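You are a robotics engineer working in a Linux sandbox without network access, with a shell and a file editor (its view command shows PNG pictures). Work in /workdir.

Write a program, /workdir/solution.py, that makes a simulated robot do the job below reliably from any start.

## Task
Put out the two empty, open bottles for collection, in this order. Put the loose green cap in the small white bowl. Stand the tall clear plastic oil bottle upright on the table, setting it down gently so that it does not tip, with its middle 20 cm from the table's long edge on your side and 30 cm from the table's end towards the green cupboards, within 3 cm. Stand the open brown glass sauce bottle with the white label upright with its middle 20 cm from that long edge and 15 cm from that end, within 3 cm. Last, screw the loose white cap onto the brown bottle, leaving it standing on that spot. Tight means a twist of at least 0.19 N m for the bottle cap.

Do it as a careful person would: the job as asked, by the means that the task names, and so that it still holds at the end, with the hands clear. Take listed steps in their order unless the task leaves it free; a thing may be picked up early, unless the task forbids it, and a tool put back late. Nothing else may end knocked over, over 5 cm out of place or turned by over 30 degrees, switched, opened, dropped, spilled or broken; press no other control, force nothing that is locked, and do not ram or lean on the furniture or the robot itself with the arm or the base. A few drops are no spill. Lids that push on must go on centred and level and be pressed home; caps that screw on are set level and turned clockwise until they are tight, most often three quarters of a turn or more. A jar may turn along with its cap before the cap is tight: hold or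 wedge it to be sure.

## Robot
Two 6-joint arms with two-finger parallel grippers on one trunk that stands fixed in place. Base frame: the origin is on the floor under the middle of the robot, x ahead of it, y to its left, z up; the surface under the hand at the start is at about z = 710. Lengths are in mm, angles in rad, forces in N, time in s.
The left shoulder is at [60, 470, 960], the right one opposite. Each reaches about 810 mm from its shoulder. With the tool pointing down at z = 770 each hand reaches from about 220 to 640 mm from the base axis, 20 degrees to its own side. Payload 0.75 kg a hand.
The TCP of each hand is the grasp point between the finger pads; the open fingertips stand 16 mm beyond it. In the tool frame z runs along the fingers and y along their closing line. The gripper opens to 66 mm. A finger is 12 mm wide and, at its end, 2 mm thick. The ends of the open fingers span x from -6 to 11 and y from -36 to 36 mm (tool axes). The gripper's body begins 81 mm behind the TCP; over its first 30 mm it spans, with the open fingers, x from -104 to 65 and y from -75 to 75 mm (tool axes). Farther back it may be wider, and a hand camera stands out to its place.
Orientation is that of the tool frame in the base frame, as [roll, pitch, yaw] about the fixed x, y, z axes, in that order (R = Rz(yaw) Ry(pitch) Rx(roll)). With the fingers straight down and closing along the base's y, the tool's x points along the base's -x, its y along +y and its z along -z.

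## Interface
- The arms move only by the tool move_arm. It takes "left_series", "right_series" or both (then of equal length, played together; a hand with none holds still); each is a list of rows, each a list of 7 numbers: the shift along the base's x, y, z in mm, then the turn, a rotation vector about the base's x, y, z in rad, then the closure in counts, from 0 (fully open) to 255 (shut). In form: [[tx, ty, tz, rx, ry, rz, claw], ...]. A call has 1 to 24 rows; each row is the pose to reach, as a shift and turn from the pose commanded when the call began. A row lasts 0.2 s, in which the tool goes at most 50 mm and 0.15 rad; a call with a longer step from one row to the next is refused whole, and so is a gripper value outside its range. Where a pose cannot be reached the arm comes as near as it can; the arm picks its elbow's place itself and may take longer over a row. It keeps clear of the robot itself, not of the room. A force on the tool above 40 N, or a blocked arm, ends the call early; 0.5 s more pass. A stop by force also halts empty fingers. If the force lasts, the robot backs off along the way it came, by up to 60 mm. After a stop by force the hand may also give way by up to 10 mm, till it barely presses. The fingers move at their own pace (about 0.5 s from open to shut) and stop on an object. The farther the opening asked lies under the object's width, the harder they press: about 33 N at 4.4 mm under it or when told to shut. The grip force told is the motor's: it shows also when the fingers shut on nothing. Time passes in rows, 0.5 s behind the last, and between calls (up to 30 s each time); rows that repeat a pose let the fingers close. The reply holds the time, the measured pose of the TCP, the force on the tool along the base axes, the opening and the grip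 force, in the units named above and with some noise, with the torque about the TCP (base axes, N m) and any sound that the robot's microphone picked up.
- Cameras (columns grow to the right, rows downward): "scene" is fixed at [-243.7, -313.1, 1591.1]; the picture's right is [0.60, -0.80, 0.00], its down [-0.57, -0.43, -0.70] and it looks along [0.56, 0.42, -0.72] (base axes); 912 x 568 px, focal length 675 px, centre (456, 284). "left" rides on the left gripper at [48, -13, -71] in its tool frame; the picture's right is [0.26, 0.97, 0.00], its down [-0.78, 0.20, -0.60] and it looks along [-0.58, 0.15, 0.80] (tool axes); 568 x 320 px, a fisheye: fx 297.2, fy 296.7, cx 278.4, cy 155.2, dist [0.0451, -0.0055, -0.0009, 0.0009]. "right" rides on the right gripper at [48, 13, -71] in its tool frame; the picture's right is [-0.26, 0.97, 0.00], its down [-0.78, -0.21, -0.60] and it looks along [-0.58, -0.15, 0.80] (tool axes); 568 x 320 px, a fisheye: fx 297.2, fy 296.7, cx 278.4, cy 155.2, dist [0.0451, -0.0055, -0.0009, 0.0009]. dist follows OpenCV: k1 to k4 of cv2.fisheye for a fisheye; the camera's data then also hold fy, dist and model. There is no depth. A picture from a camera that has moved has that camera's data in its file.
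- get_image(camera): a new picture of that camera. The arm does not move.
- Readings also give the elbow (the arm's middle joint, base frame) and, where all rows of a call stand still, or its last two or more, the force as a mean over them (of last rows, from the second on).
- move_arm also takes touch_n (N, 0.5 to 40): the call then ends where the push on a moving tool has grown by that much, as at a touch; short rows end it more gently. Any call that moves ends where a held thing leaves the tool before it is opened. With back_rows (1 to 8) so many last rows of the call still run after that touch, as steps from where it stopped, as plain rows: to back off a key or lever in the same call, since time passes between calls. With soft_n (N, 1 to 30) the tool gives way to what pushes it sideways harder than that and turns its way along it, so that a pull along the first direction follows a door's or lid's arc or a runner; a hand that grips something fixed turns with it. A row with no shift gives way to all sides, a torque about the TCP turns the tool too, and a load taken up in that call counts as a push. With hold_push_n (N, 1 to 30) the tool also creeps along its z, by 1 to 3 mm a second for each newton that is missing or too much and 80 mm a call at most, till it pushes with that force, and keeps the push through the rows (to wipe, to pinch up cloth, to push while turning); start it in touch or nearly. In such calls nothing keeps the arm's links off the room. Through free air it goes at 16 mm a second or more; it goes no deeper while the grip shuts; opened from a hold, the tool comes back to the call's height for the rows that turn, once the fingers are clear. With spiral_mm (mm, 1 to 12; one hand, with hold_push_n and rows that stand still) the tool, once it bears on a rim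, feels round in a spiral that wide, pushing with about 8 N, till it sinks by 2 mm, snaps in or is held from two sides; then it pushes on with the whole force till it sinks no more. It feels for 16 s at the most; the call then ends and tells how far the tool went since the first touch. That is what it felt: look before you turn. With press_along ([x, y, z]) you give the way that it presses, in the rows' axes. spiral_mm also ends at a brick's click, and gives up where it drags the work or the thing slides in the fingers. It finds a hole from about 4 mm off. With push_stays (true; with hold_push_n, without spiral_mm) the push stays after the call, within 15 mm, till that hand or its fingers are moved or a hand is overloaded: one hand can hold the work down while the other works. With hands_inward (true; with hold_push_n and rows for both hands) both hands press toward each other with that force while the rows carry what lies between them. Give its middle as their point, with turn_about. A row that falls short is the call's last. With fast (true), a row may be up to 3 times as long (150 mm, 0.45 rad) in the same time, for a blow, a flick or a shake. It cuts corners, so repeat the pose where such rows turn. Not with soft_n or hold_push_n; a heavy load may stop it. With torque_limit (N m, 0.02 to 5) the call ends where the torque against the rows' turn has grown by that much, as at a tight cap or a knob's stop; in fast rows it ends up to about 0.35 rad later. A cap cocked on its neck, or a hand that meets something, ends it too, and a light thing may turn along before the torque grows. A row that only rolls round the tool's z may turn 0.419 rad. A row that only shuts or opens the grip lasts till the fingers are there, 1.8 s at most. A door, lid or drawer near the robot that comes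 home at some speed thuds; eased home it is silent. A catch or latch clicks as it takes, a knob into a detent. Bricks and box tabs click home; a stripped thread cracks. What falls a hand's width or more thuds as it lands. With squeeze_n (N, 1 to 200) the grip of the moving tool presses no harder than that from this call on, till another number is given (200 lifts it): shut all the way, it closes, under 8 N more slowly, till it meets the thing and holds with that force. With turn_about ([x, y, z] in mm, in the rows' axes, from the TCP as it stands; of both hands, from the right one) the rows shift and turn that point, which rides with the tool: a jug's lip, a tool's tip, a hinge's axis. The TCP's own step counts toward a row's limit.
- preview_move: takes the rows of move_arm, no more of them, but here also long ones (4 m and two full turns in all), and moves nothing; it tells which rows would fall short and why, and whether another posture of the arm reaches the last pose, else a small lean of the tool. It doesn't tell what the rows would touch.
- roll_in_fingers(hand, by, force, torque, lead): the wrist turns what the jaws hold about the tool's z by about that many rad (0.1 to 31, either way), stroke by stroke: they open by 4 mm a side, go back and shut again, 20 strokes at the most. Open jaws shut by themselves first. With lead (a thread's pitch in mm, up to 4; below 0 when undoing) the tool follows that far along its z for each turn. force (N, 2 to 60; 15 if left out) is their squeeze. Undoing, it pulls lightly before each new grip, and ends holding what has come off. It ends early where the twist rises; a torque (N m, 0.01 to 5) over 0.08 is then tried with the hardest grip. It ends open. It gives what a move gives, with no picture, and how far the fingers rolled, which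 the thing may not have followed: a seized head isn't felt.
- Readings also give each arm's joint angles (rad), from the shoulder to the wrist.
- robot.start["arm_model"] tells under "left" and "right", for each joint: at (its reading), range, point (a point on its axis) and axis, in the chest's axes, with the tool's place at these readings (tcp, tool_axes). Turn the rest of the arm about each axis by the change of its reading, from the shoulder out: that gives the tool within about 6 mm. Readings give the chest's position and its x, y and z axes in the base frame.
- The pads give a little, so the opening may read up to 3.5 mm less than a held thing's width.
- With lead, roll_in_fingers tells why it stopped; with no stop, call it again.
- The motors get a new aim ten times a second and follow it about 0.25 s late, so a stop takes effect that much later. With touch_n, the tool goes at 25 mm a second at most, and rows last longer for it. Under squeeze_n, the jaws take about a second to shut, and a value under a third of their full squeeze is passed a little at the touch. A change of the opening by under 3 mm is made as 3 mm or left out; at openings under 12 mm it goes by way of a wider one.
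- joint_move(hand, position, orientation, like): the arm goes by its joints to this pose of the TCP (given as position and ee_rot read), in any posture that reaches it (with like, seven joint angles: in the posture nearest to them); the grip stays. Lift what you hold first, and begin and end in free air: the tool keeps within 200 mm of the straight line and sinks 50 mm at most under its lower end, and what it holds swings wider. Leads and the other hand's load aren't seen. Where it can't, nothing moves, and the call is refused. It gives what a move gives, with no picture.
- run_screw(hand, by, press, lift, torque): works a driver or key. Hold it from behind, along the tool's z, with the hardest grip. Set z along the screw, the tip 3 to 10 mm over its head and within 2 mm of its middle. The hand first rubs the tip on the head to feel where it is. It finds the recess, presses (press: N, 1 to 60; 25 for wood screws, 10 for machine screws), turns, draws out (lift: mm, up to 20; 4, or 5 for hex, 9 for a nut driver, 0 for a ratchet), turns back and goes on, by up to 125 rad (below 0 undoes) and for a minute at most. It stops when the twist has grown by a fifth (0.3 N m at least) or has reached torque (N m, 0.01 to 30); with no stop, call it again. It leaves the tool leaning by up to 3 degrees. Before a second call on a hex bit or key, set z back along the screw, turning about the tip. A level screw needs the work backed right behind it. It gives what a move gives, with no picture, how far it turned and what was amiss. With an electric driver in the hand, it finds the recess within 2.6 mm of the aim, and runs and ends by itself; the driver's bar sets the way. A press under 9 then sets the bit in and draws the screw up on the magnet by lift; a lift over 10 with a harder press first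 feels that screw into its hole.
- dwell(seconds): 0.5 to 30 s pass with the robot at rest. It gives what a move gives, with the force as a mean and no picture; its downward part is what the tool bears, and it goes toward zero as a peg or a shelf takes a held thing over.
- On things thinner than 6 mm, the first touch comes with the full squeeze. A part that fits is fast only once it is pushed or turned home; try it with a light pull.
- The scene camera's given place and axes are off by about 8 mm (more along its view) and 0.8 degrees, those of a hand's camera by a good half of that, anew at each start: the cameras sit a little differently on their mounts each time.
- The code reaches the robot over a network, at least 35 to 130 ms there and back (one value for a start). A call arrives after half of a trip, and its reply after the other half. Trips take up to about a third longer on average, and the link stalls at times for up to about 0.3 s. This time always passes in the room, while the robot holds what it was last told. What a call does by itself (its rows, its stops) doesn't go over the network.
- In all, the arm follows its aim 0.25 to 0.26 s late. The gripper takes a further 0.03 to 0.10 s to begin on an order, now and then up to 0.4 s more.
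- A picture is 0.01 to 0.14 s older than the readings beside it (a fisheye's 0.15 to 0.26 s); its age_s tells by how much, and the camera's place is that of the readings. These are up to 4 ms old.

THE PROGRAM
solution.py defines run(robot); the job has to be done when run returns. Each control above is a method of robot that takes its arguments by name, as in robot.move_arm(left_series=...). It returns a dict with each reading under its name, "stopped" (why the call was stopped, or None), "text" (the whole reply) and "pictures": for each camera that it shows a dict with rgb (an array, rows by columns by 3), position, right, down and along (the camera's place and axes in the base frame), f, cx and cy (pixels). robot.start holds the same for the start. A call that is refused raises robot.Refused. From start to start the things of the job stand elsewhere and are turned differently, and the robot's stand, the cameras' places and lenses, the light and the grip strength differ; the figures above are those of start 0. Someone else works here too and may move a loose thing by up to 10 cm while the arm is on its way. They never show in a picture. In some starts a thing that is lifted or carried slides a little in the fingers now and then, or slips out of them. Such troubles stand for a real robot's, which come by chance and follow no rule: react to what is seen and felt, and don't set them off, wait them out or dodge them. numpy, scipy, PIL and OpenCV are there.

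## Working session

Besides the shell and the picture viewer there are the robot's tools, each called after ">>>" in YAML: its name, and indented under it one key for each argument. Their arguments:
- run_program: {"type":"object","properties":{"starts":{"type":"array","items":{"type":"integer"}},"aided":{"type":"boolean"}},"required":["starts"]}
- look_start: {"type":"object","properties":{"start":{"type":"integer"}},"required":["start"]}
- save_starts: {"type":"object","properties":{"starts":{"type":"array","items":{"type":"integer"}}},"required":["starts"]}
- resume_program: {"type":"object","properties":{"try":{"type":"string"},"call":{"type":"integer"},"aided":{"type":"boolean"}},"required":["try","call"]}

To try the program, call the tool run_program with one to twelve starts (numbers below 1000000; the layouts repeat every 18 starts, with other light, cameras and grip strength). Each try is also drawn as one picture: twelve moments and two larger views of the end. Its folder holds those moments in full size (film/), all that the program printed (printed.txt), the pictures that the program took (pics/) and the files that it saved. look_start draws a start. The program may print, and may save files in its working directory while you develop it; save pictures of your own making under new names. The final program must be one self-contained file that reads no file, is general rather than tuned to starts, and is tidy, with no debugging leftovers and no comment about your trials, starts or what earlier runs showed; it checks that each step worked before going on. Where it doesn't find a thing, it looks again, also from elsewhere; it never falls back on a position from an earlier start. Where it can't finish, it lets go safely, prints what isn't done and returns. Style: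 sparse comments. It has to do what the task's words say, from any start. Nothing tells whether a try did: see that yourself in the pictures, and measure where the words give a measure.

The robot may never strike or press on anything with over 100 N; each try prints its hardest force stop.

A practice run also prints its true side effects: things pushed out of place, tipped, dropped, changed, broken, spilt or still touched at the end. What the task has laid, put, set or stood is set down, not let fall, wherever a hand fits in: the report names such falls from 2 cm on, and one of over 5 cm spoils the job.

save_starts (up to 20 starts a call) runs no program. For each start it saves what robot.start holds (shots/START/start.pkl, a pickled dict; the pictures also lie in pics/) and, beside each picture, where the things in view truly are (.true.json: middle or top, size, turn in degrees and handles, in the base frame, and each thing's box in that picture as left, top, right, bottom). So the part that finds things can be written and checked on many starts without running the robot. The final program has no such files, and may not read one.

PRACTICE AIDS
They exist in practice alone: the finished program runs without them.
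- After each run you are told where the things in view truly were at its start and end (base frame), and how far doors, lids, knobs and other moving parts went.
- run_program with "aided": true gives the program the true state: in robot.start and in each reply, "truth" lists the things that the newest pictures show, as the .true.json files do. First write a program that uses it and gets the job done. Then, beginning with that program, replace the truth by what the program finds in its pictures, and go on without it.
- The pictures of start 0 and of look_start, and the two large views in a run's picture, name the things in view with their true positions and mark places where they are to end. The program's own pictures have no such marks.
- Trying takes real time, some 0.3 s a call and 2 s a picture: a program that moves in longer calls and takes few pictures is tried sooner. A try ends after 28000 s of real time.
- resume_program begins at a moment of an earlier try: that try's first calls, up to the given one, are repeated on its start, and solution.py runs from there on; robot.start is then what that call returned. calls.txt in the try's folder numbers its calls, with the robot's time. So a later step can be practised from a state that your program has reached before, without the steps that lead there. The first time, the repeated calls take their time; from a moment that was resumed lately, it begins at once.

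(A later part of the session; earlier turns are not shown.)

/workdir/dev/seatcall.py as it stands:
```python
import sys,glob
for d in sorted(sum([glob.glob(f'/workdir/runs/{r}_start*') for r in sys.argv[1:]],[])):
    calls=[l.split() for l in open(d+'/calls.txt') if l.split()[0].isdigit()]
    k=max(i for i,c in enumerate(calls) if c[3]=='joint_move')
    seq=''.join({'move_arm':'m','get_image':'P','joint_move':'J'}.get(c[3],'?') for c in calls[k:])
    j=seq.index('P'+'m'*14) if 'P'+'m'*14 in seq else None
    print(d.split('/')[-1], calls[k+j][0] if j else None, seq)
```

>>> run_program:
  starts: [540008,540030,540049,540068,540088,540107]

```text
start 540008: the program ran to its end; ended at 540 s after 397 calls; force stops 2, the hardest at 40 N; side effects: none; picture: runs/041_start540008/film.png
truly, at the start (base frame, mm): lid middle [330.0, 170.0, 719.0], turned -90.0 degrees; small bowl middle [382.0, 396.0, 732.0], turned -82.0 degrees; sunflower oil bottle middle [580.0, 90.0, 846.0], turned -90.0 degrees; arm mounting strip top [340.0, 450.0, 710.0], turned -90.0 degrees; fish sauce bottle middle [489.0, -76.0, 810.0], turned -10.0 degrees; bottle cap middle [340.0, -140.0, 722.0], turned -90.0 degrees; wooden pestle middle [630.0, 379.0, 850.0], turned -69.0 degrees; wooden mortar middle [610.0, 350.0, 794.0], turned 150.0 degrees; chopping board middle [610.0, 370.0, 729.0], turned -90.0 degrees; non-slip mat middle [607.0, 358.0, 712.0], turned -90.0 degrees
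truly, at the end (base frame, mm): lid middle [387.0, 398.0, 726.0], turned -53.0 degrees; small bowl middle [384.0, 397.0, 732.0], turned -80.0 degrees; sunflower oil bottle middle [406.0, 99.0, 846.0], turned -100.0 degrees; arm mounting strip top [340.0, 450.0, 710.0], turned -90.0 degrees; fish sauce bottle middle [414.0, -60.0, 810.0], turned -70.0 degrees; bottle cap middle [414.0, -60.0, 903.0], turned 46.0 degrees; wooden pestle middle [630.0, 379.0, 850.0], turned -69.0 degrees
truly, parts that move: dial turns from 0 (shut) to 355 (open) degrees: 0 at the start, 0 to 0 on the way, 0 at the end; gas knob turns from 0 (shut) to 100 (open) degrees: 0 at the start, 0 to 0 on the way, 0 at the end; kitchen scale tare button slides from 0 (shut) to 2 (open) mm: -0 at the start, -0 to -0 on the way, -0 at the end; cartridge cover turns from 0 (shut) to 100 (open) degrees: -0 at the start, -0 to -0 on the way, -0 at the end
Trouble: the sauce bottle has slid in the fingers.
All steps are done.

start 540030: the program ran to its end; ended at 473 s after 327 calls; force stops 0; side effects: none; picture: runs/041_start540030/film.png
truly, at the start (base frame, mm): lid middle [306.0, 70.0, 719.0], turned -90.0 degrees; small bowl middle [316.0, 264.0, 732.0], turned 31.0 degrees; sunflower oil bottle middle [556.0, -10.0, 846.0], turned -90.0 degrees; arm mounting strip top [390.0, 350.0, 710.0], turned -90.0 degrees; fish sauce bottle middle [543.0, -125.0, 810.0], turned -150.0 degrees; bottle cap middle [390.0, -240.0, 722.0], turned -90.0 degrees
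truly, at the end (base frame, mm): lid middle [319.0, 264.0, 726.0], turned -72.0 degrees; small bowl middle [317.0, 264.0, 732.0], turned 31.0 degrees; sunflower oil bottle middle [452.0, -1.0, 846.0], turned -83.0 degrees; arm mounting strip top [390.0, 350.0, 710.0], turned -90.0 degrees; fish sauce bottle middle [451.0, -148.0, 810.0], turned 137.0 degrees; bottle cap middle [451.0, -148.0, 903.0], turned 16.0 degrees; wooden pestle middle [606.0, 279.0, 851.0], turned -69.0 degrees
truly, parts that move: gas knob turns from 0 (shut) to 100 (open) degrees: 0 at the start, 0 to 0 on the way, 0 at the end; dial turns from 0 (shut) to 355 (open) degrees: 0 at the start, 0 to 0 on the way, 0 at the end; kitchen scale tare button slides from 0 (shut) to 2 (open) mm: -0 at the start, -0 to -0 on the way, -0 at the end
All steps are done.

start 540049: the program ran to its end; ended at 561 s after 386 calls; force stops 0; side effects: none; picture: runs/041_start540049/film.png
truly, at the start (base frame, mm): lid middle [330.0, 120.0, 719.0], turned -90.0 degrees; small bowl middle [422.0, 260.0, 732.0], turned -113.0 degrees; sunflower oil bottle middle [580.0, 40.0, 846.0], turned -90.0 degrees; arm mounting strip top [340.0, 400.0, 710.0], turned -90.0 degrees; fish sauce bottle middle [492.0, -89.0, 810.0], turned -62.0 degrees; bottle cap middle [340.0, -190.0, 722.0], turned -90.0 degrees
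truly, at the end (base frame, mm): lid middle [427.0, 258.0, 726.0], turned -78.0 degrees; small bowl middle [424.0, 260.0, 732.0], turned -112.0 degrees; sunflower oil bottle middle [405.0, 39.0, 847.0], turned -112.0 degrees; arm mounting strip top [340.0, 400.0, 710.0], turned -90.0 degrees; fish sauce bottle middle [404.0, -98.0, 810.0], turned -73.0 degrees; bottle cap middle [404.0, -98.0, 903.0], turned 175.0 degrees; wooden pestle middle [630.0, 329.0, 850.0], turned -69.0 degrees
truly, parts that move: dial turns from 0 (shut) to 355 (open) degrees: 0 at the start, 0 to 0 on the way, 0 at the end; kitchen scale tare button slides from 0 (shut) to 2 (open) mm: -0 at the start, -0 to -0 on the way, -0 at the end; gas knob turns from 0 (shut) to 100 (open) degrees: 0 at the start, 0 to 0 on the way, 0 at the end
Trouble: the oil bottle has slid in the fingers.
All steps are done.

start 540068: the program ran to its end; ended at 471 s after 334 calls; force stops 0; side effects: none; picture: runs/041_start540068/film.png
truly, at the start (base frame, mm): lid middle [252.0, 120.0, 719.0], turned -90.0 degrees; small bowl middle [331.0, 337.0, 732.0], turned 158.0 degrees; sunflower oil bottle middle [502.0, 40.0, 846.0], turned -90.0 degrees; arm mounting strip top [340.0, 400.0, 710.0], turned -90.0 degrees; fish sauce bottle middle [518.0, -185.0, 810.0], turned -17.0 degrees; bottle cap middle [340.0, -190.0, 722.0], turned -90.0 degrees; wooden pestle middle [552.0, 329.0, 851.0], turned -69.0 degrees; wooden mortar middle [532.0, 300.0, 794.0], turned 150.0 degrees; chopping board middle [532.0, 320.0, 729.0], turned -90.0 degrees; non-slip mat middle [529.0, 308.0, 712.0], turned -90.0 degrees
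truly, at the end (base frame, mm): lid middle [334.0, 336.0, 726.0], turned -126.0 degrees; small bowl middle [332.0, 338.0, 732.0], turned 153.0 degrees; sunflower oil bottle middle [405.0, 46.0, 846.0], turned -97.0 degrees; arm mounting strip top [340.0, 400.0, 710.0], turned -90.0 degrees; fish sauce bottle middle [399.0, -99.0, 810.0], turned -75.0 degrees; wooden pestle middle [552.0, 329.0, 851.0], turned -69.0 degrees; bottle cap middle [399.0, -99.0, 903.0], turned 22.0 degrees; wooden mortar middle [532.0, 300.0, 794.0], turned 150.0 degrees
truly, parts that move: dial turns from 0 (shut) to 355 (open) degrees: 0 at the start, 0 to 0 on the way, 0 at the end; gas knob turns from 0 (shut) to 100 (open) degrees: 0 at the start, 0 to 0 on the way, 0 at the end; cartridge cover turns from 0 (shut) to 100 (open) degrees: -0 at the start, -0 to -0 on the way, -0 at the end; kitchen scale tare button slides from 0 (shut) to 2 (open) mm: -0 at the start, -0 to -0 on the way, -0 at the end
All steps are done.

start 540088: the program ran to its end; ended at 427 s after 313 calls; force stops 0; side effects: none; picture: runs/041_start540088/film.png
truly, at the start (base frame, mm): lid middle [280.0, 70.0, 719.0], turned -90.0 degrees; small bowl middle [287.0, 287.0, 732.0], turned 63.0 degrees; sunflower oil bottle middle [530.0, -10.0, 846.0], turned -90.0 degrees; arm mounting strip top [290.0, 350.0, 710.0], turned -90.0 degrees; fish sauce bottle middle [497.0, -219.0, 810.0], turned 19.0 degrees; wooden pestle middle [580.0, 279.0, 850.0], turned -69.0 degrees; wooden mortar middle [560.0, 250.0, 794.0], turned 150.0 degrees; bottle cap middle [290.0, -240.0, 722.0], turned -90.0 degrees; chopping board middle [560.0, 270.0, 729.0], turned -90.0 degrees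; non-slip mat middle [557.0, 258.0, 712.0], turned -90.0 degrees
truly, at the end (base frame, mm): lid middle [290.0, 284.0, 726.0], turned -90.0 degrees; small bowl middle [289.0, 286.0, 732.0], turned 63.0 degrees; sunflower oil bottle middle [358.0, 2.0, 846.0], turned -76.0 degrees; arm mounting strip top [290.0, 350.0, 710.0], turned -90.0 degrees; fish sauce bottle middle [357.0, -146.0, 810.0], turned 0.0 degrees; bottle cap middle [357.0, -146.0, 903.0], turned 65.0 degrees; wooden pestle middle [580.0, 279.0, 850.0], turned -69.0 degrees; gas knob middle [459.0, 638.0, 761.0], turned to 0.0 degrees (shut 0.0, open 100.0); wooden mortar middle [560.0, 250.0, 794.0], turned 150.0 degrees
truly, parts that move: dial turns from 0 (shut) to 355 (open) degrees: 0 at the start, 0 to 0 on the way, 0 at the end; gas knob turns from 0 (shut) to 100 (open) degrees: 0 at the start, 0 to 0 on the way, 0 at the end
All steps are done.

start 540107: the program ran to its end; ended at 418 s after 309 calls; force stops 0; side effects: none; picture: runs/041_start540107/film.png
truly, at the start (base frame, mm): lid middle [330.0, 20.0, 719.0], turned -90.0 degrees; small bowl middle [344.0, 248.0, 732.0], turned -120.0 degrees; sunflower oil bottle middle [580.0, -60.0, 846.0], turned -90.0 degrees; arm mounting strip top [340.0, 300.0, 710.0], turned -90.0 degrees; fish sauce bottle middle [605.0, -297.0, 810.0], turned 15.0 degrees; bottle cap middle [340.0, -290.0, 722.0], turned -90.0 degrees; wooden pestle middle [630.0, 229.0, 850.0], turned -69.0 degrees; wooden mortar middle [610.0, 200.0, 794.0], turned 150.0 degrees
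truly, at the end (base frame, mm): lid middle [347.0, 245.0, 726.0], turned -69.0 degrees; small bowl middle [345.0, 246.0, 732.0], turned -120.0 degrees; sunflower oil bottle middle [399.0, -48.0, 846.0], turned -77.0 degrees; arm mounting strip top [340.0, 300.0, 710.0], turned -90.0 degrees; fish sauce bottle middle [398.0, -199.0, 810.0], turned 31.0 degrees; bottle cap middle [398.0, -199.0, 903.0], turned 167.0 degrees; gas knob middle [509.0, 588.0, 761.0], turned to 0.0 degrees (shut 0.0, open 100.0)
truly, parts that move: gas knob turns from 0 (shut) to 100 (open) degrees: 0 at the start, 0 to 0 on the way, 0 at the end; dial turns from 0 (shut) to 355 (open) degrees: 0 at the start, 0 to 0 on the way, 0 at the end
All steps are done.
```

```bash
cd /workdir; grep -n -A24 "SEATED" runs/040_start44/notes.txt | cut -c1-230 | grep -v "TEXT"; echo; grep -A22 "SEATED" runs/040_start720044/notes.txt | grep "lean\|twist" | cut -c1-160; grep -h "STOPPED.*force" runs/02[5-9]*/notes.txt | wc -l; grep -c "STOPPED.*force" runs/02[5-9]*/notes.txt | grep -v ":0"
```

```text
80: 331.6 SEATED true [407. -43. 906.] yaw 120 tilt 1 true [406. -44. 810.] yaw 0 tilt 1
81- 341.0   lean 17 res 0.04 [409.9 -50.4 918.9]  F [-5.5 -6.7 13.8] T [-15.  -1.   4.] w 31.2 q6 -2.744
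82- 342.8   twist res 0.05 [410.2 -50.4 918.1]  F [-14.8 -16.5  10. ] T [ -6. -46.   3.] w 31.2 q6 -1.553
83- 342.8       true [408. -43. 905.] yaw 50 tilt 1 true [407. -43. 810.] yaw -4 tilt 1
84- 349.2   lean 17 res 0.04 [408.  -48.9 917.7]  F [-4.3 -2.7 15.6] T [-11. -26.   3.] w 31.2 q6 -1.543
85- 350.9   twist res 0.07 [409.3 -49.2 917. ]  F [-8.9 -9.2 10.7] T [ -2. -47.   4.] w 31.2 q6 -0.347
86- 350.9       true [406. -43. 904.] yaw -19 tilt 0 true [406. -42. 810.] yaw -5 tilt 0
87- 360.4   lean 17 res 0.06 [408.7 -50.  917. ]  F [-8.6 -9.3 12.4] T [ 21. -33.   3.] w 31.2 q6 -0.337
88- 362.2   twist res 0.07 [409.7 -50.4 916.2]  F [ 7.8  9.8 20.2] T [-25.  -6.   7.] w 31.2 q6 0.859
89- 362.2       true [405. -43. 903.] yaw -88 tilt 0 true [405. -43. 810.] yaw -6 tilt 0
90- 365.4 STOPPED right stopped in row 5 (right hand): the force on the tool passed its limit at 40 N (the readings are from after the stop); the commanded pose is now the measured one
91- 371.6   lean 23 res -0.02 [410.5 -49.5 915.6]  F [-10.2 -11.4  15.2] T [ 18. -44.  -5.] w 31.2 q6 0.862
92- 373.4   twist res 0.08 [410.7 -49.5 915.4]  F [ 5.4  7.4 22.7] T [-13.  26.  10.] w 31.2 q6 1.459
93- 373.4       true [407. -41. 903.] yaw -122 tilt 0 true [407. -41. 810.] yaw -6 tilt 0
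94- 382.8   lean 23 res 0.00 [410.6 -49.8 915.1]  F [11.6 13.9 30.9] T [-47.  11.   2.] w 31.2 q6 1.470
95- 385.2 STOPPED right stopped in row 6 (right hand): the torque grew by the amount asked; the commanded pose is now the measured one
96- 385.2   twist res -0.07 [409.8 -52.8 915.1]  F [0.1 0.3 0.2] T [-2.  2. -7.] w 31.2 q6 1.990
97- 385.2       true [406. -45. 903.] yaw -152 tilt 0 true [406. -45. 810.] yaw -13 tilt 0
98- 388.4   lean 23 res -0.10 [409.9 -53.  914.7]  F [ 3.5  4.2 22.4] T [-38.  26.  -8.] w 31.2 q6 1.983
99- 390.2 STOPPED right stopped in row 3 (right hand): the torque grew by the amount asked; the commanded pose is now the measured one
100- 390.2   twist res -0.03 [408.2 -52.9 915.2]  F [1.5 2.8 1.9] T [11. -5. -3.] w 31.2 q6 2.253
101- 390.2       true [405. -45. 903.] yaw -167 tilt 0 true [405. -45. 810.] yaw -27 tilt 0
102- 390.2 TIGHT True turned 5.02 true cap angle 260
103- 394.5 RELEASED call 308
104- 396.7   spot v87 white cap [409.  -52.3 708.6] err [ 4.  -7.3 -1.4] fit 0.94 true [405. -45. 903.] yaw -167 tilt 0

 351.6   lean 17 res 0.02 [402.6 -51.1 917.7]  F [ 1.9  0.7 17.3] T [-20.   8.   3.] w 30.7 q6 -2.744
 353.4   twist res 0.06 [402.4 -50.9 916.9]  F [-2.1 -4.1 14.6] T [-25.   3.   6.] w 30.7 q6 -1.548
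 363.4   lean 17 res 0.04 [402.2 -50.7 916.9]  F [-12.1 -16.1   9.1] T [-13. -24.   3.] w 30.7 q6 -1.545
 365.3   twist res 0.08 [403.1 -50.9 915.8]  F [ -8.2 -11.5  10.5] T [-22. -18.   7.] w 30.7 q6 -0.353
 367.1   lean 17 res -0.07 [403.2 -50.8 915.7]  F [-1.4 -2.7 15.5] T [-13. -25.  -8.] w 30.7 q6 -0.349
 368.9   twist res 0.09 [403.  -50.8 915. ]  F [ 9.8 10.1 20.7] T [-83.  13.  11.] w 30.7 q6 0.836
 372.2   lean 23 res 0.08 [403.1 -50.5 914.9]  F [ 4.8  4.1 23.6] T [-75.  14.  10.] w 30.7 q6 0.840
 374.1   twist res 0.09 [403.  -51.  914.5]  F [ 1.2 -2.4 19.6] T [-53.  -4.   9.] w 30.7 q6 1.431
 375.9   lean 23 res -0.04 [403.  -50.8 914.3]  F [ 2.1  0.9 23.8] T [-37. -24.  -5.] w 30.7 q6 1.433
 377.8   twist res -0.06 [402.9 -51.  914.5]  F [3.4 5.3 3.2] T [-9. 11. -5.] w 30.7 q6 1.778
 385.9   lean 23 res -0.07 [402.6 -51.2 913.9]  F [-0.9 -0.6 24.3] T [-50.  41.  -4.] w 30.7 q6 1.761
 387.3   twist res -0.08 [402.5 -52.  914.2]  F [3.5 4.1 3.1] T [-26.  22.  -7.] w 30.7 q6 1.937
5
runs/025_start8/notes.txt:2
runs/025_start9/notes.txt:1
runs/027_start14/notes.txt:1
runs/027_start16/notes.txt:1
```

>>> run_program:
  starts: [810000,810020,810040,810061,810081,810101]

```text
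start 810000: the program ran to its end; ended at 411 s after 305 calls; force stops 0; side effects: none; picture: runs/042_start810000/film.png
truly, at the start (base frame, mm): lid middle [330.0, 120.0, 719.0], turned -90.0 degrees; small bowl middle [426.0, 255.0, 732.0], turned -165.0 degrees; sunflower oil bottle middle [580.0, 40.0, 846.0], turned -90.0 degrees; arm mounting strip top [340.0, 400.0, 710.0], turned -90.0 degrees; fish sauce bottle middle [599.0, -207.0, 810.0], turned 111.0 degrees; bottle cap middle [340.0, -190.0, 722.0], turned -90.0 degrees
truly, at the end (base frame, mm): lid middle [430.0, 251.0, 726.0], turned -68.0 degrees; small bowl middle [428.0, 253.0, 732.0], turned -165.0 degrees; sunflower oil bottle middle [396.0, 49.0, 846.0], turned -101.0 degrees; arm mounting strip top [340.0, 400.0, 710.0], turned -90.0 degrees; fish sauce bottle middle [401.0, -99.0, 810.0], turned 136.0 degrees; bottle cap middle [401.0, -99.0, 903.0], turned -166.0 degrees; wooden pestle middle [630.0, 329.0, 850.0], turned -69.0 degrees
truly, parts that move: dial turns from 0 (shut) to 355 (open) degrees: 0 at the start, 0 to 0 on the way, 0 at the end; kitchen scale tare button slides from 0 (shut) to 2 (open) mm: -0 at the start, -0 to -0 on the way, -0 at the end; gas knob turns from 0 (shut) to 100 (open) degrees: 0 at the start, 0 to 0 on the way, 0 at the end
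All steps are done.

start 810020: the program ran to its end; ended at 428 s after 296 calls; force stops 0; side effects: none; picture: runs/042_start810020/film.png
truly, at the start (base frame, mm): lid middle [330.0, 170.0, 719.0], turned -90.0 degrees; small bowl middle [422.0, 242.0, 732.0], turned 161.0 degrees; sunflower oil bottle middle [580.0, 90.0, 846.0], turned -90.0 degrees; arm mounting strip top [340.0, 450.0, 710.0], turned -90.0 degrees; fish sauce bottle middle [488.0, -48.0, 810.0], turned 79.0 degrees; bottle cap middle [340.0, -140.0, 722.0], turned -90.0 degrees; wooden mortar middle [610.0, 350.0, 794.0], turned 150.0 degrees; wooden pestle middle [630.0, 379.0, 850.0], turned -69.0 degrees
truly, at the end (base frame, mm): lid middle [426.0, 241.0, 726.0], turned -137.0 degrees; small bowl middle [423.0, 242.0, 732.0], turned 160.0 degrees; sunflower oil bottle middle [403.0, 103.0, 846.0], turned -100.0 degrees; arm mounting strip top [340.0, 450.0, 710.0], turned -90.0 degrees; fish sauce bottle middle [401.0, -50.0, 810.0], turned 80.0 degrees; bottle cap middle [401.0, -50.0, 903.0], turned 101.0 degrees; wooden pestle middle [630.0, 379.0, 850.0], turned -69.0 degrees
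truly, parts that move: dial turns from 0 (shut) to 355 (open) degrees: 0 at the start, 0 to 0 on the way, 0 at the end; kitchen scale tare button slides from 0 (shut) to 2 (open) mm: -0 at the start, -0 to -0 on the way, -0 at the end
All steps are done.

start 810040: the program ran to its end; ended at 440 s after 310 calls; force stops 0; side effects: none; picture: runs/042_start810040/film.png
truly, at the start (base frame, mm): lid middle [351.0, 20.0, 719.0], turned -90.0 degrees; small bowl middle [342.0, 179.0, 732.0], turned -23.0 degrees; sunflower oil bottle middle [601.0, -60.0, 846.0], turned -90.0 degrees; arm mounting strip top [440.0, 300.0, 710.0], turned -90.0 degrees; fish sauce bottle middle [596.0, -236.0, 810.0], turned 169.0 degrees; bottle cap middle [440.0, -290.0, 722.0], turned -90.0 degrees
truly, at the end (base frame, mm): lid middle [345.0, 177.0, 726.0], turned -78.0 degrees; small bowl middle [343.0, 179.0, 732.0], turned -23.0 degrees; sunflower oil bottle middle [502.0, -48.0, 846.0], turned -83.0 degrees; arm mounting strip top [440.0, 300.0, 710.0], turned -90.0 degrees; fish sauce bottle middle [502.0, -201.0, 810.0], turned 144.0 degrees; bottle cap middle [502.0, -201.0, 903.0], turned -118.0 degrees
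truly, parts that move: gas knob turns from 0 (shut) to 100 (open) degrees: 0 at the start, 0 to 0 on the way, 0 at the end; dial turns from 0 (shut) to 355 (open) degrees: 0 at the start, 0 to 0 on the way, 0 at the end; kitchen scale tare button slides from 0 (shut) to 2 (open) mm: -0 at the start, -0 to -0 on the way, -0 at the end
All steps are done.

start 810061: the program ran to its end; ended at 431 s after 306 calls; force stops 0; side effects: none; picture: runs/042_start810061/film.png
truly, at the start (base frame, mm): lid middle [301.0, 70.0, 719.0], turned -90.0 degrees; small bowl middle [368.0, 291.0, 732.0], turned 11.0 degrees; sunflower oil bottle middle [551.0, -10.0, 846.0], turned -90.0 degrees; arm mounting strip top [390.0, 350.0, 710.0], turned -90.0 degrees; fish sauce bottle middle [579.0, -160.0, 810.0], turned 152.0 degrees; wooden pestle middle [601.0, 279.0, 851.0], turned -69.0 degrees; wooden mortar middle [581.0, 250.0, 794.0], turned 150.0 degrees; chopping board middle [581.0, 270.0, 729.0], turned -90.0 degrees; non-slip mat middle [578.0, 258.0, 712.0], turned -90.0 degrees; bottle cap middle [390.0, -240.0, 722.0], turned -90.0 degrees
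truly, at the end (base frame, mm): lid middle [371.0, 290.0, 726.0], turned -72.0 degrees; small bowl middle [369.0, 291.0, 732.0], turned 11.0 degrees; sunflower oil bottle middle [454.0, 5.0, 846.0], turned -83.0 degrees; arm mounting strip top [390.0, 350.0, 710.0], turned -90.0 degrees; fish sauce bottle middle [454.0, -147.0, 810.0], turned 157.0 degrees; bottle cap middle [454.0, -147.0, 903.0], turned 81.0 degrees; wooden pestle middle [601.0, 279.0, 851.0], turned -69.0 degrees; gas knob middle [480.0, 638.0, 761.0], turned to 0.0 degrees (shut 0.0, open 100.0)
truly, parts that move: gas knob turns from 0 (shut) to 100 (open) degrees: 0 at the start, 0 to 0 on the way, 0 at the end; dial turns from 0 (shut) to 355 (open) degrees: 0 at the start, 0 to 0 on the way, 0 at the end; kitchen scale tare button slides from 0 (shut) to 2 (open) mm: -0 at the start, -0 to -0 on the way, -0 at the end; cartridge cover turns from 0 (shut) to 100 (open) degrees: -0 at the start, -0 to -0 on the way, -0 at the end
All steps are done.

start 810081: the program ran to its end; ended at 417 s after 310 calls; force stops 0; side effects: none; picture: runs/042_start810081/film.png
truly, at the start (base frame, mm): lid middle [244.0, 120.0, 719.0], turned -90.0 degrees; small bowl middle [311.0, 318.0, 732.0], turned -5.0 degrees; sunflower oil bottle middle [494.0, 40.0, 846.0], turned -90.0 degrees; arm mounting strip top [340.0, 400.0, 710.0], turned -90.0 degrees; fish sauce bottle middle [538.0, -163.0, 810.0], turned 38.0 degrees; bottle cap middle [340.0, -190.0, 722.0], turned -90.0 degrees; wooden pestle middle [544.0, 329.0, 851.0], turned -69.0 degrees; wooden mortar middle [524.0, 300.0, 794.0], turned 150.0 degrees; chopping board middle [524.0, 320.0, 729.0],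 turned -90.0 degrees; non-slip mat middle [521.0, 308.0, 712.0], turned -90.0 degrees
truly, at the end (base frame, mm): lid middle [311.0, 316.0, 726.0], turned -112.0 degrees; small bowl middle [308.0, 318.0, 732.0], turned 1.0 degrees; sunflower oil bottle middle [408.0, 47.0, 846.0], turned -97.0 degrees; arm mounting strip top [340.0, 400.0, 710.0], turned -90.0 degrees; fish sauce bottle middle [403.0, -99.0, 810.0], turned 43.0 degrees; wooden pestle middle [544.0, 329.0, 851.0], turned -69.0 degrees; bottle cap middle [403.0, -99.0, 903.0], turned 92.0 degrees; wooden mortar middle [524.0, 300.0, 794.0], turned 150.0 degrees
truly, parts that move: dial turns from 0 (shut) to 355 (open) degrees: 0 at the start, 0 to 0 on the way, 0 at the end; kitchen scale tare button slides from 0 (shut) to 2 (open) mm: -0 at the start, -0 to -0 on the way, -0 at the end; gas knob turns from 0 (shut) to 100 (open) degrees: 0 at the start, 0 to 0 on the way, 0 at the end; cartridge cover turns from 0 (shut) to 100 (open) degrees: -0 at the start, -0 to -0 on the way, -0 at the end
All steps are done.

start 810101: the program ran to its end; ended at 429 s after 300 calls; force stops 0; side effects: none; picture: runs/042_start810101/film.png
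truly, at the start (base frame, mm): lid middle [280.0, 70.0, 719.0], turned -90.0 degrees; small bowl middle [294.0, 261.0, 732.0], turned -101.0 degrees; sunflower oil bottle middle [530.0, -10.0, 846.0], turned -90.0 degrees; arm mounting strip top [290.0, 350.0, 710.0], turned -90.0 degrees; fish sauce bottle middle [429.0, -241.0, 810.0], turned 95.0 degrees; bottle cap middle [290.0, -240.0, 722.0], turned -90.0 degrees; wooden pestle middle [580.0, 279.0, 850.0], turned -69.0 degrees; wooden mortar middle [560.0, 250.0, 794.0], turned 150.0 degrees; chopping board middle [560.0, 270.0, 729.0], turned -90.0 degrees; non-slip mat middle [557.0, 258.0, 712.0], turned -90.0 degrees
truly, at the end (base frame, mm): lid middle [297.0, 258.0, 726.0], turned -67.0 degrees; small bowl middle [299.0, 256.0, 732.0], turned -99.0 degrees; sunflower oil bottle middle [355.0, 4.0, 846.0], turned -76.0 degrees; arm mounting strip top [290.0, 350.0, 710.0], turned -90.0 degrees; fish sauce bottle middle [360.0, -148.0, 810.0], turned 90.0 degrees; bottle cap middle [360.0, -148.0, 903.0], turned 102.0 degrees; wooden pestle middle [580.0, 279.0, 850.0], turned -69.0 degrees; wooden mortar middle [560.0, 250.0, 794.0], turned 150.0 degrees
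truly, parts that move: dial turns from 0 (shut) to 355 (open) degrees: 0 at the start, 0 to 0 on the way, 0 at the end; gas knob turns from 0 (shut) to 100 (open) degrees: 0 at the start, 0 to 0 on the way, 0 at the end
All steps are done.
```

```bash
cd /workdir; cat > dev/final_ends.py <<'E'
# start: cap start xy, oil end, sauce end, (cap - bottle) yaw at the end, bowl start, bowl end
E={540008:((340,-140),(406,99),(414,-60),116,(382,396),(384,397)),540030:((390,-240),(452,-1),(451,-148),-121,(316,264),(317,264)),
540049:((340,-190),(405,39),(404,-98),248,(422,260),(424,260)),540068:((340,-190),(405,46),(399,-99),97,(331,337),(332,338)),
540088:((290,-240),(358,2),(357,-146),65,(287,287),(289,286)),540107:((340,-290),(399,-48),(398,-199),136,(344,248),(345,246)),
810000:((340,-190),(396,49),(401,-99),58,(426,255),(428,253)),810020:((340,-140),(403,103),(401,-50),21,(422,242),(423,242)),
810040:((440,-290),(502,-48),(502,-201),98,(342,179),(343,179)),810061:((390,-240),(454,5),(454,-147),-76,(368,291),(369,291)),
810081:((340,-190),(408,47),(403,-99),49,(311,318),(308,318)),810101:((290,-240),(355,4),(360,-148),12,(294,261),(299,256))}
if __name__=='__main__':
    from math import dist
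    for s,(c,o,b,r,w0,w1) in E.items(): print(s,'oil %.0f sauce %.0f bowl moved %.0f'%(dist(o,(c[0]+60,c[1]+240)),dist(b,(c[0]+60,c[1]+90)),dist(w0,w1)))
E
python dev/final_ends.py; python dev/seatcall.py 041 042 | cut -c1-60; python - <<'E'
import glob
from PIL import Image, ImageDraw
ds=sorted(glob.glob('/workdir/runs/04[12]_start*')); W=Image.new('RGB',(1600,3*250))
for i,d in enumerate(ds):
    im=Image.open(d+'/film.png').convert('RGB').crop((0,600,640,1000)).resize((400,250),Image.LANCZOS); ImageDraw.Draw(im).text((4,236),d[-6:],fill=(255,255,255)); W.paste(im,(i%4*400,i//4*250))
W.save('/tmp/a.png')
E
```

```text
540008 oil 6 sauce 17 bowl moved 2
540030 oil 2 sauce 2 bowl moved 1
540049 oil 12 sauce 4 bowl moved 2
540068 oil 6 sauce 1 bowl moved 1
540088 oil 8 sauce 8 bowl moved 2
540107 oil 2 sauce 2 bowl moved 2
810000 oil 4 sauce 1 bowl moved 3
810020 oil 4 sauce 1 bowl moved 1
810040 oil 3 sauce 2 bowl moved 1
810061 oil 6 sauce 5 bowl moved 1
810081 oil 9 sauce 3 bowl moved 3
810101 oil 6 sauce 10 bowl moved 7
041_start540008 326 JmmPmmPmmmPmmmmmmmmmmmmmmmmmmmmmmmmmmmmm
041_start540030 230 JmmPmmPmPmmmmmmmmmmmmmmmmmmmmmmmmmmmmmmm
041_start540049 321 JmmmPmPmPmmmmmmmmmmmmmmmmmmmmmmmmmmmmmmm
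041_start540068 248 JmmPmPmPmmmmmmmmmmmmmmmmmmmmmmmmmmmmmmmm
041_start540088 250 JmmPmPmPmmmmmmmmmmmmmmmmmmmmmmmmmmmmmmmm
041_start540107 246 JmmmPmPmPmmmmmmmmmmmmmmmmmmmmmmmmmmmmmmm
042_start810000 246 JmmmPmmPmPmmmmmmmmmmmmmmmmmmmmmmmmmmmmmm
042_start810020 231 JmmPmmPmPmmmmmmmmmmmmmmmmmmmmmmmmmmmmmmm
042_start810040 244 JmmmmmPmPmmPmmmmmmmmmmmmmmmmmmmmmmmmmmmm
042_start810061 247 JmmPmmPmmmPmmmmmmmmmmmmmmmmmmmmmmmmmmmmm
042_start810081 243 JmmPmPmmPmmmmmmmmmmmmmmmmmmmmmmmmmmmmmmm
042_start810101 244 JmmPmPmPmmmmmmmmmmmmmmmmmmmmmmmmmmmmmmmm
```

View /tmp/a.png

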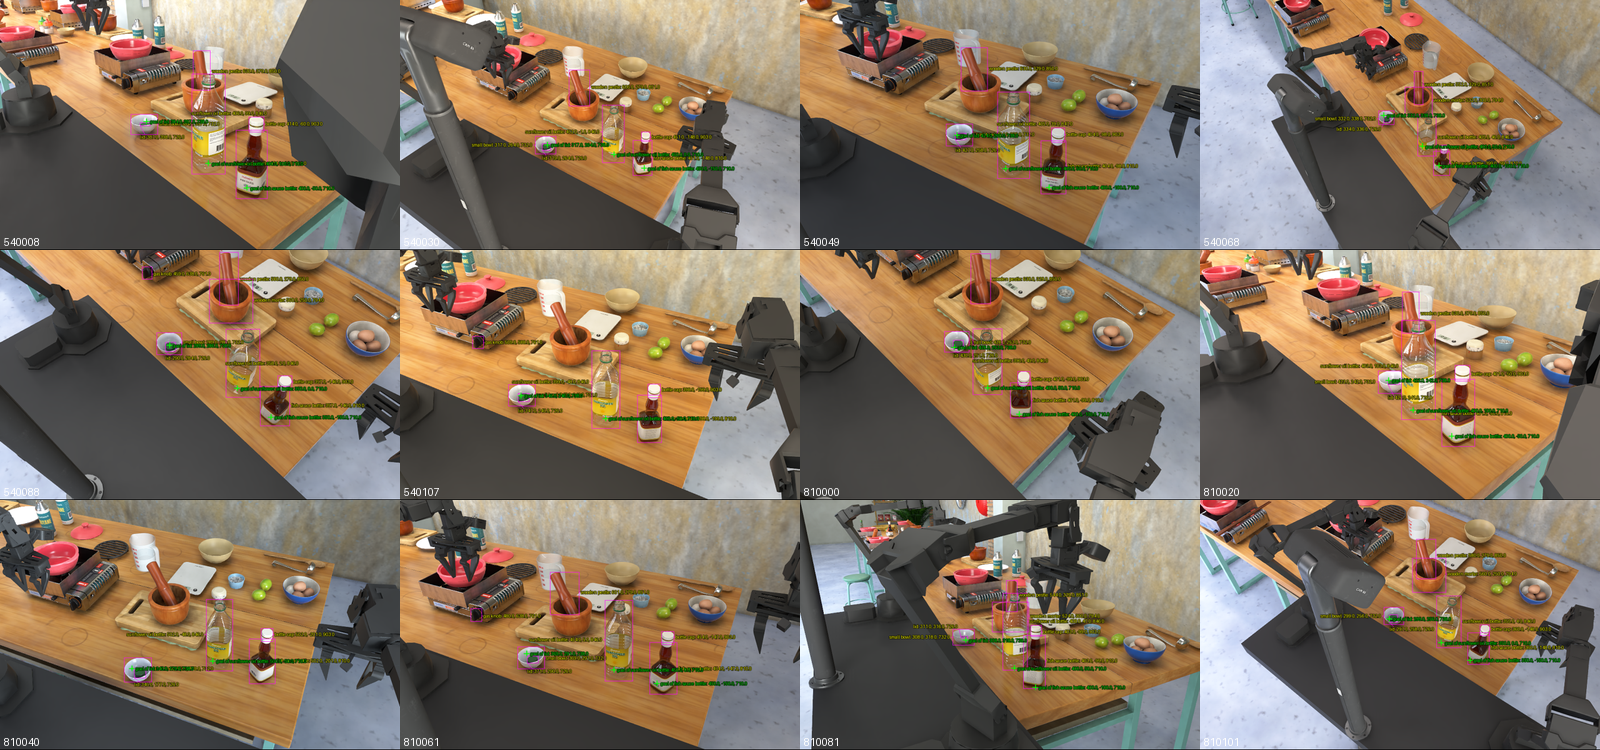

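```bash
cd /workdir; printf 'def run(robot):\n    robot.get_image(camera="right")\n' > solution.py
```

```text
(no output)
```

>>> resume_program:
  try: "041_start540008"
  call: 326

```text
start 540008: the program ran to its end; ended at 431 s after 1 calls; force stops 0; side effects: sauce/cap is still touched; sauce/cap does not stay where it was left; picture: runs/043_start540008/film.png
truly, at the start (base frame, mm): lid middle [330.0, 170.0, 719.0], turned -90.0 degrees; small bowl middle [382.0, 396.0, 732.0], turned -82.0 degrees; sunflower oil bottle middle [580.0, 90.0, 846.0], turned -90.0 degrees; arm mounting strip top [340.0, 450.0, 710.0], turned -90.0 degrees; fish sauce bottle middle [489.0, -76.0, 810.0], turned -10.0 degrees; bottle cap middle [340.0, -140.0, 722.0], turned -90.0 degrees; wooden pestle middle [630.0, 379.0, 850.0], turned -69.0 degrees; wooden mortar middle [610.0, 350.0, 794.0], turned 150.0 degrees; chopping board middle [610.0, 370.0, 729.0], turned -90.0 degrees; non-slip mat middle [607.0, 358.0, 712.0], turned -90.0 degrees
truly, at the end (base frame, mm): lid middle [387.0, 398.0, 726.0], turned -53.0 degrees; small bowl middle [384.0, 397.0, 732.0], turned -80.0 degrees; sunflower oil bottle middle [406.0, 99.0, 846.0], turned -100.0 degrees; arm mounting strip top [340.0, 450.0, 710.0], turned -90.0 degrees; fish sauce bottle middle [403.0, -43.0, 810.0], turned -9.0 degrees; bottle cap middle [403.0, -44.0, 933.0], turned 8.0 degrees; wooden pestle middle [630.0, 379.0, 850.0], turned -69.0 degrees
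truly, parts that move: dial turns from 0 (shut) to 355 (open) degrees: 0 at the start, 0 to 0 on the way, 0 at the end; gas knob turns from 0 (shut) to 100 (open) degrees: 0 at the start, 0 to 0 on the way, 0 at the end; kitchen scale tare button slides from 0 (shut) to 2 (open) mm: -0 at the start, -0 to -0 on the way, -0 at the end; cartridge cover turns from 0 (shut) to 100 (open) degrees: -0 at the start, -0 to -0 on the way, -0 at the end
```

>>> resume_program:
  try: "041_start540030"
  call: 230

```text
start 540030: the program ran to its end; ended at 309 s after 1 calls; force stops 0; side effects: sauce/cap is still touched; picture: runs/044_start540030/film.png
truly, at the start (base frame, mm): lid middle [306.0, 70.0, 719.0], turned -90.0 degrees; small bowl middle [316.0, 264.0, 732.0], turned 31.0 degrees; sunflower oil bottle middle [556.0, -10.0, 846.0], turned -90.0 degrees; arm mounting strip top [390.0, 350.0, 710.0], turned -90.0 degrees; fish sauce bottle middle [543.0, -125.0, 810.0], turned -150.0 degrees; bottle cap middle [390.0, -240.0, 722.0], turned -90.0 degrees
truly, at the end (base frame, mm): lid middle [319.0, 264.0, 726.0], turned -72.0 degrees; small bowl middle [317.0, 264.0, 732.0], turned 31.0 degrees; sunflower oil bottle middle [452.0, -1.0, 846.0], turned -83.0 degrees; arm mounting strip top [390.0, 350.0, 710.0], turned -90.0 degrees; fish sauce bottle middle [455.0, -151.0, 810.0], turned -135.0 degrees; bottle cap middle [454.0, -152.0, 936.0], turned 7.0 degrees; wooden pestle middle [606.0, 279.0, 851.0], turned -69.0 degrees
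truly, parts that move: gas knob turns from 0 (shut) to 100 (open) degrees: 0 at the start, 0 to 0 on the way, 0 at the end; dial turns from 0 (shut) to 355 (open) degrees: 0 at the start, 0 to 0 on the way, 0 at the end; kitchen scale tare button slides from 0 (shut) to 2 (open) mm: -0 at the start, -0 to -0 on the way, -0 at the end
```

>>> resume_program:
  try: "041_start540049"
  call: 321

```text
start 540049: the program ran to its end; ended at 459 s after 1 calls; force stops 0; side effects: sauce/cap is still touched; picture: runs/045_start540049/film.png
truly, at the start (base frame, mm): lid middle [330.0, 120.0, 719.0], turned -90.0 degrees; small bowl middle [422.0, 260.0, 732.0], turned -113.0 degrees; sunflower oil bottle middle [580.0, 40.0, 846.0], turned -90.0 degrees; arm mounting strip top [340.0, 400.0, 710.0], turned -90.0 degrees; fish sauce bottle middle [492.0, -89.0, 810.0], turned -62.0 degrees; bottle cap middle [340.0, -190.0, 722.0], turned -90.0 degrees
truly, at the end (base frame, mm): lid middle [427.0, 258.0, 726.0], turned -78.0 degrees; small bowl middle [424.0, 260.0, 732.0], turned -112.0 degrees; sunflower oil bottle middle [405.0, 39.0, 847.0], turned -112.0 degrees; arm mounting strip top [340.0, 400.0, 710.0], turned -90.0 degrees; fish sauce bottle middle [401.0, -97.0, 810.0], turned -43.0 degrees; bottle cap middle [401.0, -97.0, 934.0], turned 106.0 degrees; wooden pestle middle [630.0, 329.0, 850.0], turned -69.0 degrees
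truly, parts that move: dial turns from 0 (shut) to 355 (open) degrees: 0 at the start, 0 to 0 on the way, 0 at the end; kitchen scale tare button slides from 0 (shut) to 2 (open) mm: -0 at the start, -0 to -0 on the way, -0 at the end; gas knob turns from 0 (shut) to 100 (open) degrees: 0 at the start, 0 to 0 on the way, 0 at the end
```

>>> resume_program:
  try: "041_start540068"
  call: 248

```text
start 540068: the program ran to its end; ended at 327 s after 1 calls; force stops 0; side effects: sauce/cap is still touched; sauce/cap does not stay where it was left; picture: runs/046_start540068/film.png
truly, at the start (base frame, mm): lid middle [252.0, 120.0, 719.0], turned -90.0 degrees; small bowl middle [331.0, 337.0, 732.0], turned 158.0 degrees; sunflower oil bottle middle [502.0, 40.0, 846.0], turned -90.0 degrees; arm mounting strip top [340.0, 400.0, 710.0], turned -90.0 degrees; fish sauce bottle middle [518.0, -185.0, 810.0], turned -17.0 degrees; bottle cap middle [340.0, -190.0, 722.0], turned -90.0 degrees; wooden pestle middle [552.0, 329.0, 851.0], turned -69.0 degrees; wooden mortar middle [532.0, 300.0, 794.0], turned 150.0 degrees; chopping board middle [532.0, 320.0, 729.0], turned -90.0 degrees; non-slip mat middle [529.0, 308.0, 712.0], turned -90.0 degrees
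truly, at the end (base frame, mm): lid middle [334.0, 336.0, 726.0], turned -126.0 degrees; small bowl middle [332.0, 338.0, 732.0], turned 153.0 degrees; sunflower oil bottle middle [405.0, 46.0, 846.0], turned -97.0 degrees; arm mounting strip top [340.0, 400.0, 710.0], turned -90.0 degrees; fish sauce bottle middle [402.0, -94.0, 810.0], turned 11.0 degrees; bottle cap middle [402.0, -94.0, 933.0], turned 12.0 degrees; wooden pestle middle [552.0, 329.0, 851.0], turned -69.0 degrees; wooden mortar middle [532.0, 300.0, 794.0], turned 150.0 degrees
truly, parts that move: dial turns from 0 (shut) to 355 (open) degrees: 0 at the start, 0 to 0 on the way, 0 at the end; gas knob turns from 0 (shut) to 100 (open) degrees: 0 at the start, 0 to 0 on the way, 0 at the end; cartridge cover turns from 0 (shut) to 100 (open) degrees: -0 at the start, -0 to -0 on the way, -0 at the end
```

>>> resume_program:
  try: "041_start540088"
  call: 250

```text
start 540088: the program ran to its end; ended at 330 s after 1 calls; force stops 0; side effects: sauce/cap is still touched; picture: runs/047_start540088/film.png
truly, at the start (base frame, mm): lid middle [280.0, 70.0, 719.0], turned -90.0 degrees; small bowl middle [287.0, 287.0, 732.0], turned 63.0 degrees; sunflower oil bottle middle [530.0, -10.0, 846.0], turned -90.0 degrees; arm mounting strip top [290.0, 350.0, 710.0], turned -90.0 degrees; fish sauce bottle middle [497.0, -219.0, 810.0], turned 19.0 degrees; wooden pestle middle [580.0, 279.0, 850.0], turned -69.0 degrees; wooden mortar middle [560.0, 250.0, 794.0], turned 150.0 degrees; bottle cap middle [290.0, -240.0, 722.0], turned -90.0 degrees; chopping board middle [560.0, 270.0, 729.0], turned -90.0 degrees; non-slip mat middle [557.0, 258.0, 712.0],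 turned -90.0 degrees
truly, at the end (base frame, mm): lid middle [290.0, 284.0, 726.0], turned -90.0 degrees; small bowl middle [289.0, 286.0, 732.0], turned 63.0 degrees; sunflower oil bottle middle [358.0, 2.0, 846.0], turned -76.0 degrees; arm mounting strip top [290.0, 350.0, 710.0], turned -90.0 degrees; fish sauce bottle middle [359.0, -144.0, 810.0], turned 46.0 degrees; bottle cap middle [359.0, -143.0, 934.0], turned 10.0 degrees; wooden pestle middle [580.0, 279.0, 850.0], turned -69.0 degrees; gas knob middle [459.0, 638.0, 761.0], turned to 0.0 degrees (shut 0.0, open 100.0)
truly, parts that move: dial turns from 0 (shut) to 355 (open) degrees: 0 at the start, 0 to 0 on the way, 0 at the end; gas knob turns from 0 (shut) to 100 (open) degrees: 0 at the start, 0 to 0 on the way, 0 at the end
```

>>> resume_program:
  try: "041_start540107"
  call: 246

```text
start 540107: the program ran to its end; ended at 322 s after 1 calls; force stops 0; side effects: sauce/cap is still touched; picture: runs/048_start540107/film.png
truly, at the start (base frame, mm): lid middle [330.0, 20.0, 719.0], turned -90.0 degrees; small bowl middle [344.0, 248.0, 732.0], turned -120.0 degrees; sunflower oil bottle middle [580.0, -60.0, 846.0], turned -90.0 degrees; arm mounting strip top [340.0, 300.0, 710.0], turned -90.0 degrees; fish sauce bottle middle [605.0, -297.0, 810.0], turned 15.0 degrees; bottle cap middle [340.0, -290.0, 722.0], turned -90.0 degrees; wooden pestle middle [630.0, 229.0, 850.0], turned -69.0 degrees; wooden mortar middle [610.0, 200.0, 794.0], turned 150.0 degrees
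truly, at the end (base frame, mm): lid middle [347.0, 245.0, 726.0], turned -69.0 degrees; small bowl middle [345.0, 246.0, 732.0], turned -120.0 degrees; sunflower oil bottle middle [399.0, -48.0, 846.0], turned -77.0 degrees; arm mounting strip top [340.0, 300.0, 710.0], turned -90.0 degrees; fish sauce bottle middle [400.0, -200.0, 810.0], turned 60.0 degrees; bottle cap middle [398.0, -200.0, 936.0], turned 96.0 degrees; gas knob middle [509.0, 588.0, 761.0], turned to 0.0 degrees (shut 0.0, open 100.0)
truly, parts that move: gas knob turns from 0 (shut) to 100 (open) degrees: 0 at the start, 0 to 0 on the way, 0 at the end; dial turns from 0 (shut) to 355 (open) degrees: 0 at the start, 0 to 0 on the way, 0 at the end
```

>>> resume_program:
  try: "042_start810000"
  call: 246

```text
start 810000: the program ran to its end; ended at 320 s after 1 calls; force stops 0; side effects: sauce/cap is still touched; picture: runs/049_start810000/film.png
truly, at the start (base frame, mm): lid middle [330.0, 120.0, 719.0], turned -90.0 degrees; small bowl middle [426.0, 255.0, 732.0], turned -165.0 degrees; sunflower oil bottle middle [580.0, 40.0, 846.0], turned -90.0 degrees; arm mounting strip top [340.0, 400.0, 710.0], turned -90.0 degrees; fish sauce bottle middle [599.0, -207.0, 810.0], turned 111.0 degrees; bottle cap middle [340.0, -190.0, 722.0], turned -90.0 degrees
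truly, at the end (base frame, mm): lid middle [430.0, 251.0, 726.0], turned -68.0 degrees; small bowl middle [428.0, 253.0, 732.0], turned -165.0 degrees; sunflower oil bottle middle [396.0, 49.0, 846.0], turned -101.0 degrees; arm mounting strip top [340.0, 400.0, 710.0], turned -90.0 degrees; fish sauce bottle middle [400.0, -99.0, 810.0], turned 145.0 degrees; bottle cap middle [398.0, -98.0, 934.0], turned 108.0 degrees; wooden pestle middle [630.0, 329.0, 850.0], turned -69.0 degrees
truly, parts that move: dial turns from 0 (shut) to 355 (open) degrees: 0 at the start, 0 to 0 on the way, 0 at the end; kitchen scale tare button slides from 0 (shut) to 2 (open) mm: -0 at the start, -0 to -0 on the way, -0 at the end; gas knob turns from 0 (shut) to 100 (open) degrees: 0 at the start, 0 to 0 on the way, 0 at the end
```

>>> resume_program:
  try: "042_start810020"
  call: 231

```text
start 810020: the program ran to its end; ended at 325 s after 1 calls; force stops 0; side effects: sauce/cap is still touched; picture: runs/050_start810020/film.png
truly, at the start (base frame, mm): lid middle [330.0, 170.0, 719.0], turned -90.0 degrees; small bowl middle [422.0, 242.0, 732.0], turned 161.0 degrees; sunflower oil bottle middle [580.0, 90.0, 846.0], turned -90.0 degrees; arm mounting strip top [340.0, 450.0, 710.0], turned -90.0 degrees; fish sauce bottle middle [488.0, -48.0, 810.0], turned 79.0 degrees; bottle cap middle [340.0, -140.0, 722.0], turned -90.0 degrees; wooden mortar middle [610.0, 350.0, 794.0], turned 150.0 degrees; wooden pestle middle [630.0, 379.0, 850.0], turned -69.0 degrees
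truly, at the end (base frame, mm): lid middle [426.0, 241.0, 726.0], turned -137.0 degrees; small bowl middle [423.0, 242.0, 732.0], turned 160.0 degrees; sunflower oil bottle middle [403.0, 103.0, 846.0], turned -100.0 degrees; arm mounting strip top [340.0, 450.0, 710.0], turned -90.0 degrees; fish sauce bottle middle [399.0, -47.0, 810.0], turned 86.0 degrees; bottle cap middle [398.0, -48.0, 931.0], turned 12.0 degrees; wooden pestle middle [630.0, 379.0, 850.0], turned -69.0 degrees
truly, parts that move: dial turns from 0 (shut) to 355 (open) degrees: 0 at the start, 0 to 0 on the way, 0 at the end; kitchen scale tare button slides from 0 (shut) to 2 (open) mm: -0 at the start, -0 to -0 on the way, -0 at the end
```

>>> resume_program:
  try: "042_start810040"
  call: 244

```text
start 810040: the program ran to its end; ended at 333 s after 1 calls; force stops 0; side effects: sauce/cap is still touched; picture: runs/051_start810040/film.png
truly, at the start (base frame, mm): lid middle [351.0, 20.0, 719.0], turned -90.0 degrees; small bowl middle [342.0, 179.0, 732.0], turned -23.0 degrees; sunflower oil bottle middle [601.0, -60.0, 846.0], turned -90.0 degrees; arm mounting strip top [440.0, 300.0, 710.0], turned -90.0 degrees; fish sauce bottle middle [596.0, -236.0, 810.0], turned 169.0 degrees; bottle cap middle [440.0, -290.0, 722.0], turned -90.0 degrees
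truly, at the end (base frame, mm): lid middle [345.0, 177.0, 726.0], turned -78.0 degrees; small bowl middle [343.0, 179.0, 732.0], turned -23.0 degrees; sunflower oil bottle middle [502.0, -48.0, 846.0], turned -83.0 degrees; arm mounting strip top [440.0, 300.0, 710.0], turned -90.0 degrees; fish sauce bottle middle [506.0, -201.0, 810.0], turned -172.0 degrees; bottle cap middle [506.0, -201.0, 932.0], turned -171.0 degrees; wooden mortar middle [631.0, 200.0, 794.0], turned 150.0 degrees
truly, parts that move: gas knob turns from 0 (shut) to 100 (open) degrees: 0 at the start, 0 to 0 on the way, 0 at the end; dial turns from 0 (shut) to 355 (open) degrees: 0 at the start, 0 to 0 on the way, 0 at the end; kitchen scale tare button slides from 0 (shut) to 2 (open) mm: -0 at the start, -0 to -0 on the way, -0 at the end
```

>>> resume_program:
  try: "042_start810061"
  call: 247

```text
start 810061: the program ran to its end; ended at 337 s after 1 calls; force stops 0; side effects: sauce/cap is still touched; picture: runs/052_start810061/film.png
truly, at the start (base frame, mm): lid middle [301.0, 70.0, 719.0], turned -90.0 degrees; small bowl middle [368.0, 291.0, 732.0], turned 11.0 degrees; sunflower oil bottle middle [551.0, -10.0, 846.0], turned -90.0 degrees; arm mounting strip top [390.0, 350.0, 710.0], turned -90.0 degrees; fish sauce bottle middle [579.0, -160.0, 810.0], turned 152.0 degrees; wooden pestle middle [601.0, 279.0, 851.0], turned -69.0 degrees; wooden mortar middle [581.0, 250.0, 794.0], turned 150.0 degrees; chopping board middle [581.0, 270.0, 729.0], turned -90.0 degrees; non-slip mat middle [578.0, 258.0, 712.0], turned -90.0 degrees; bottle cap middle [390.0, -240.0, 722.0], turned -90.0 degrees
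truly, at the end (base frame, mm): lid middle [371.0, 290.0, 726.0], turned -72.0 degrees; small bowl middle [369.0, 291.0, 732.0], turned 11.0 degrees; sunflower oil bottle middle [454.0, 5.0, 846.0], turned -83.0 degrees; arm mounting strip top [390.0, 350.0, 710.0], turned -90.0 degrees; fish sauce bottle middle [454.0, -146.0, 810.0], turned 168.0 degrees; bottle cap middle [455.0, -146.0, 934.0], turned 5.0 degrees; wooden pestle middle [601.0, 279.0, 851.0], turned -69.0 degrees; wooden mortar middle [581.0, 250.0, 794.0], turned 150.0 degrees
truly, parts that move: gas knob turns from 0 (shut) to 100 (open) degrees: 0 at the start, 0 to 0 on the way, 0 at the end; dial turns from 0 (shut) to 355 (open) degrees: 0 at the start, 0 to 0 on the way, 0 at the end; kitchen scale tare button slides from 0 (shut) to 2 (open) mm: -0 at the start, -0 to -0 on the way, -0 at the end; cartridge cover turns from 0 (shut) to 100 (open) degrees: -0 at the start, -0 to -0 on the way, -0 at the end
```

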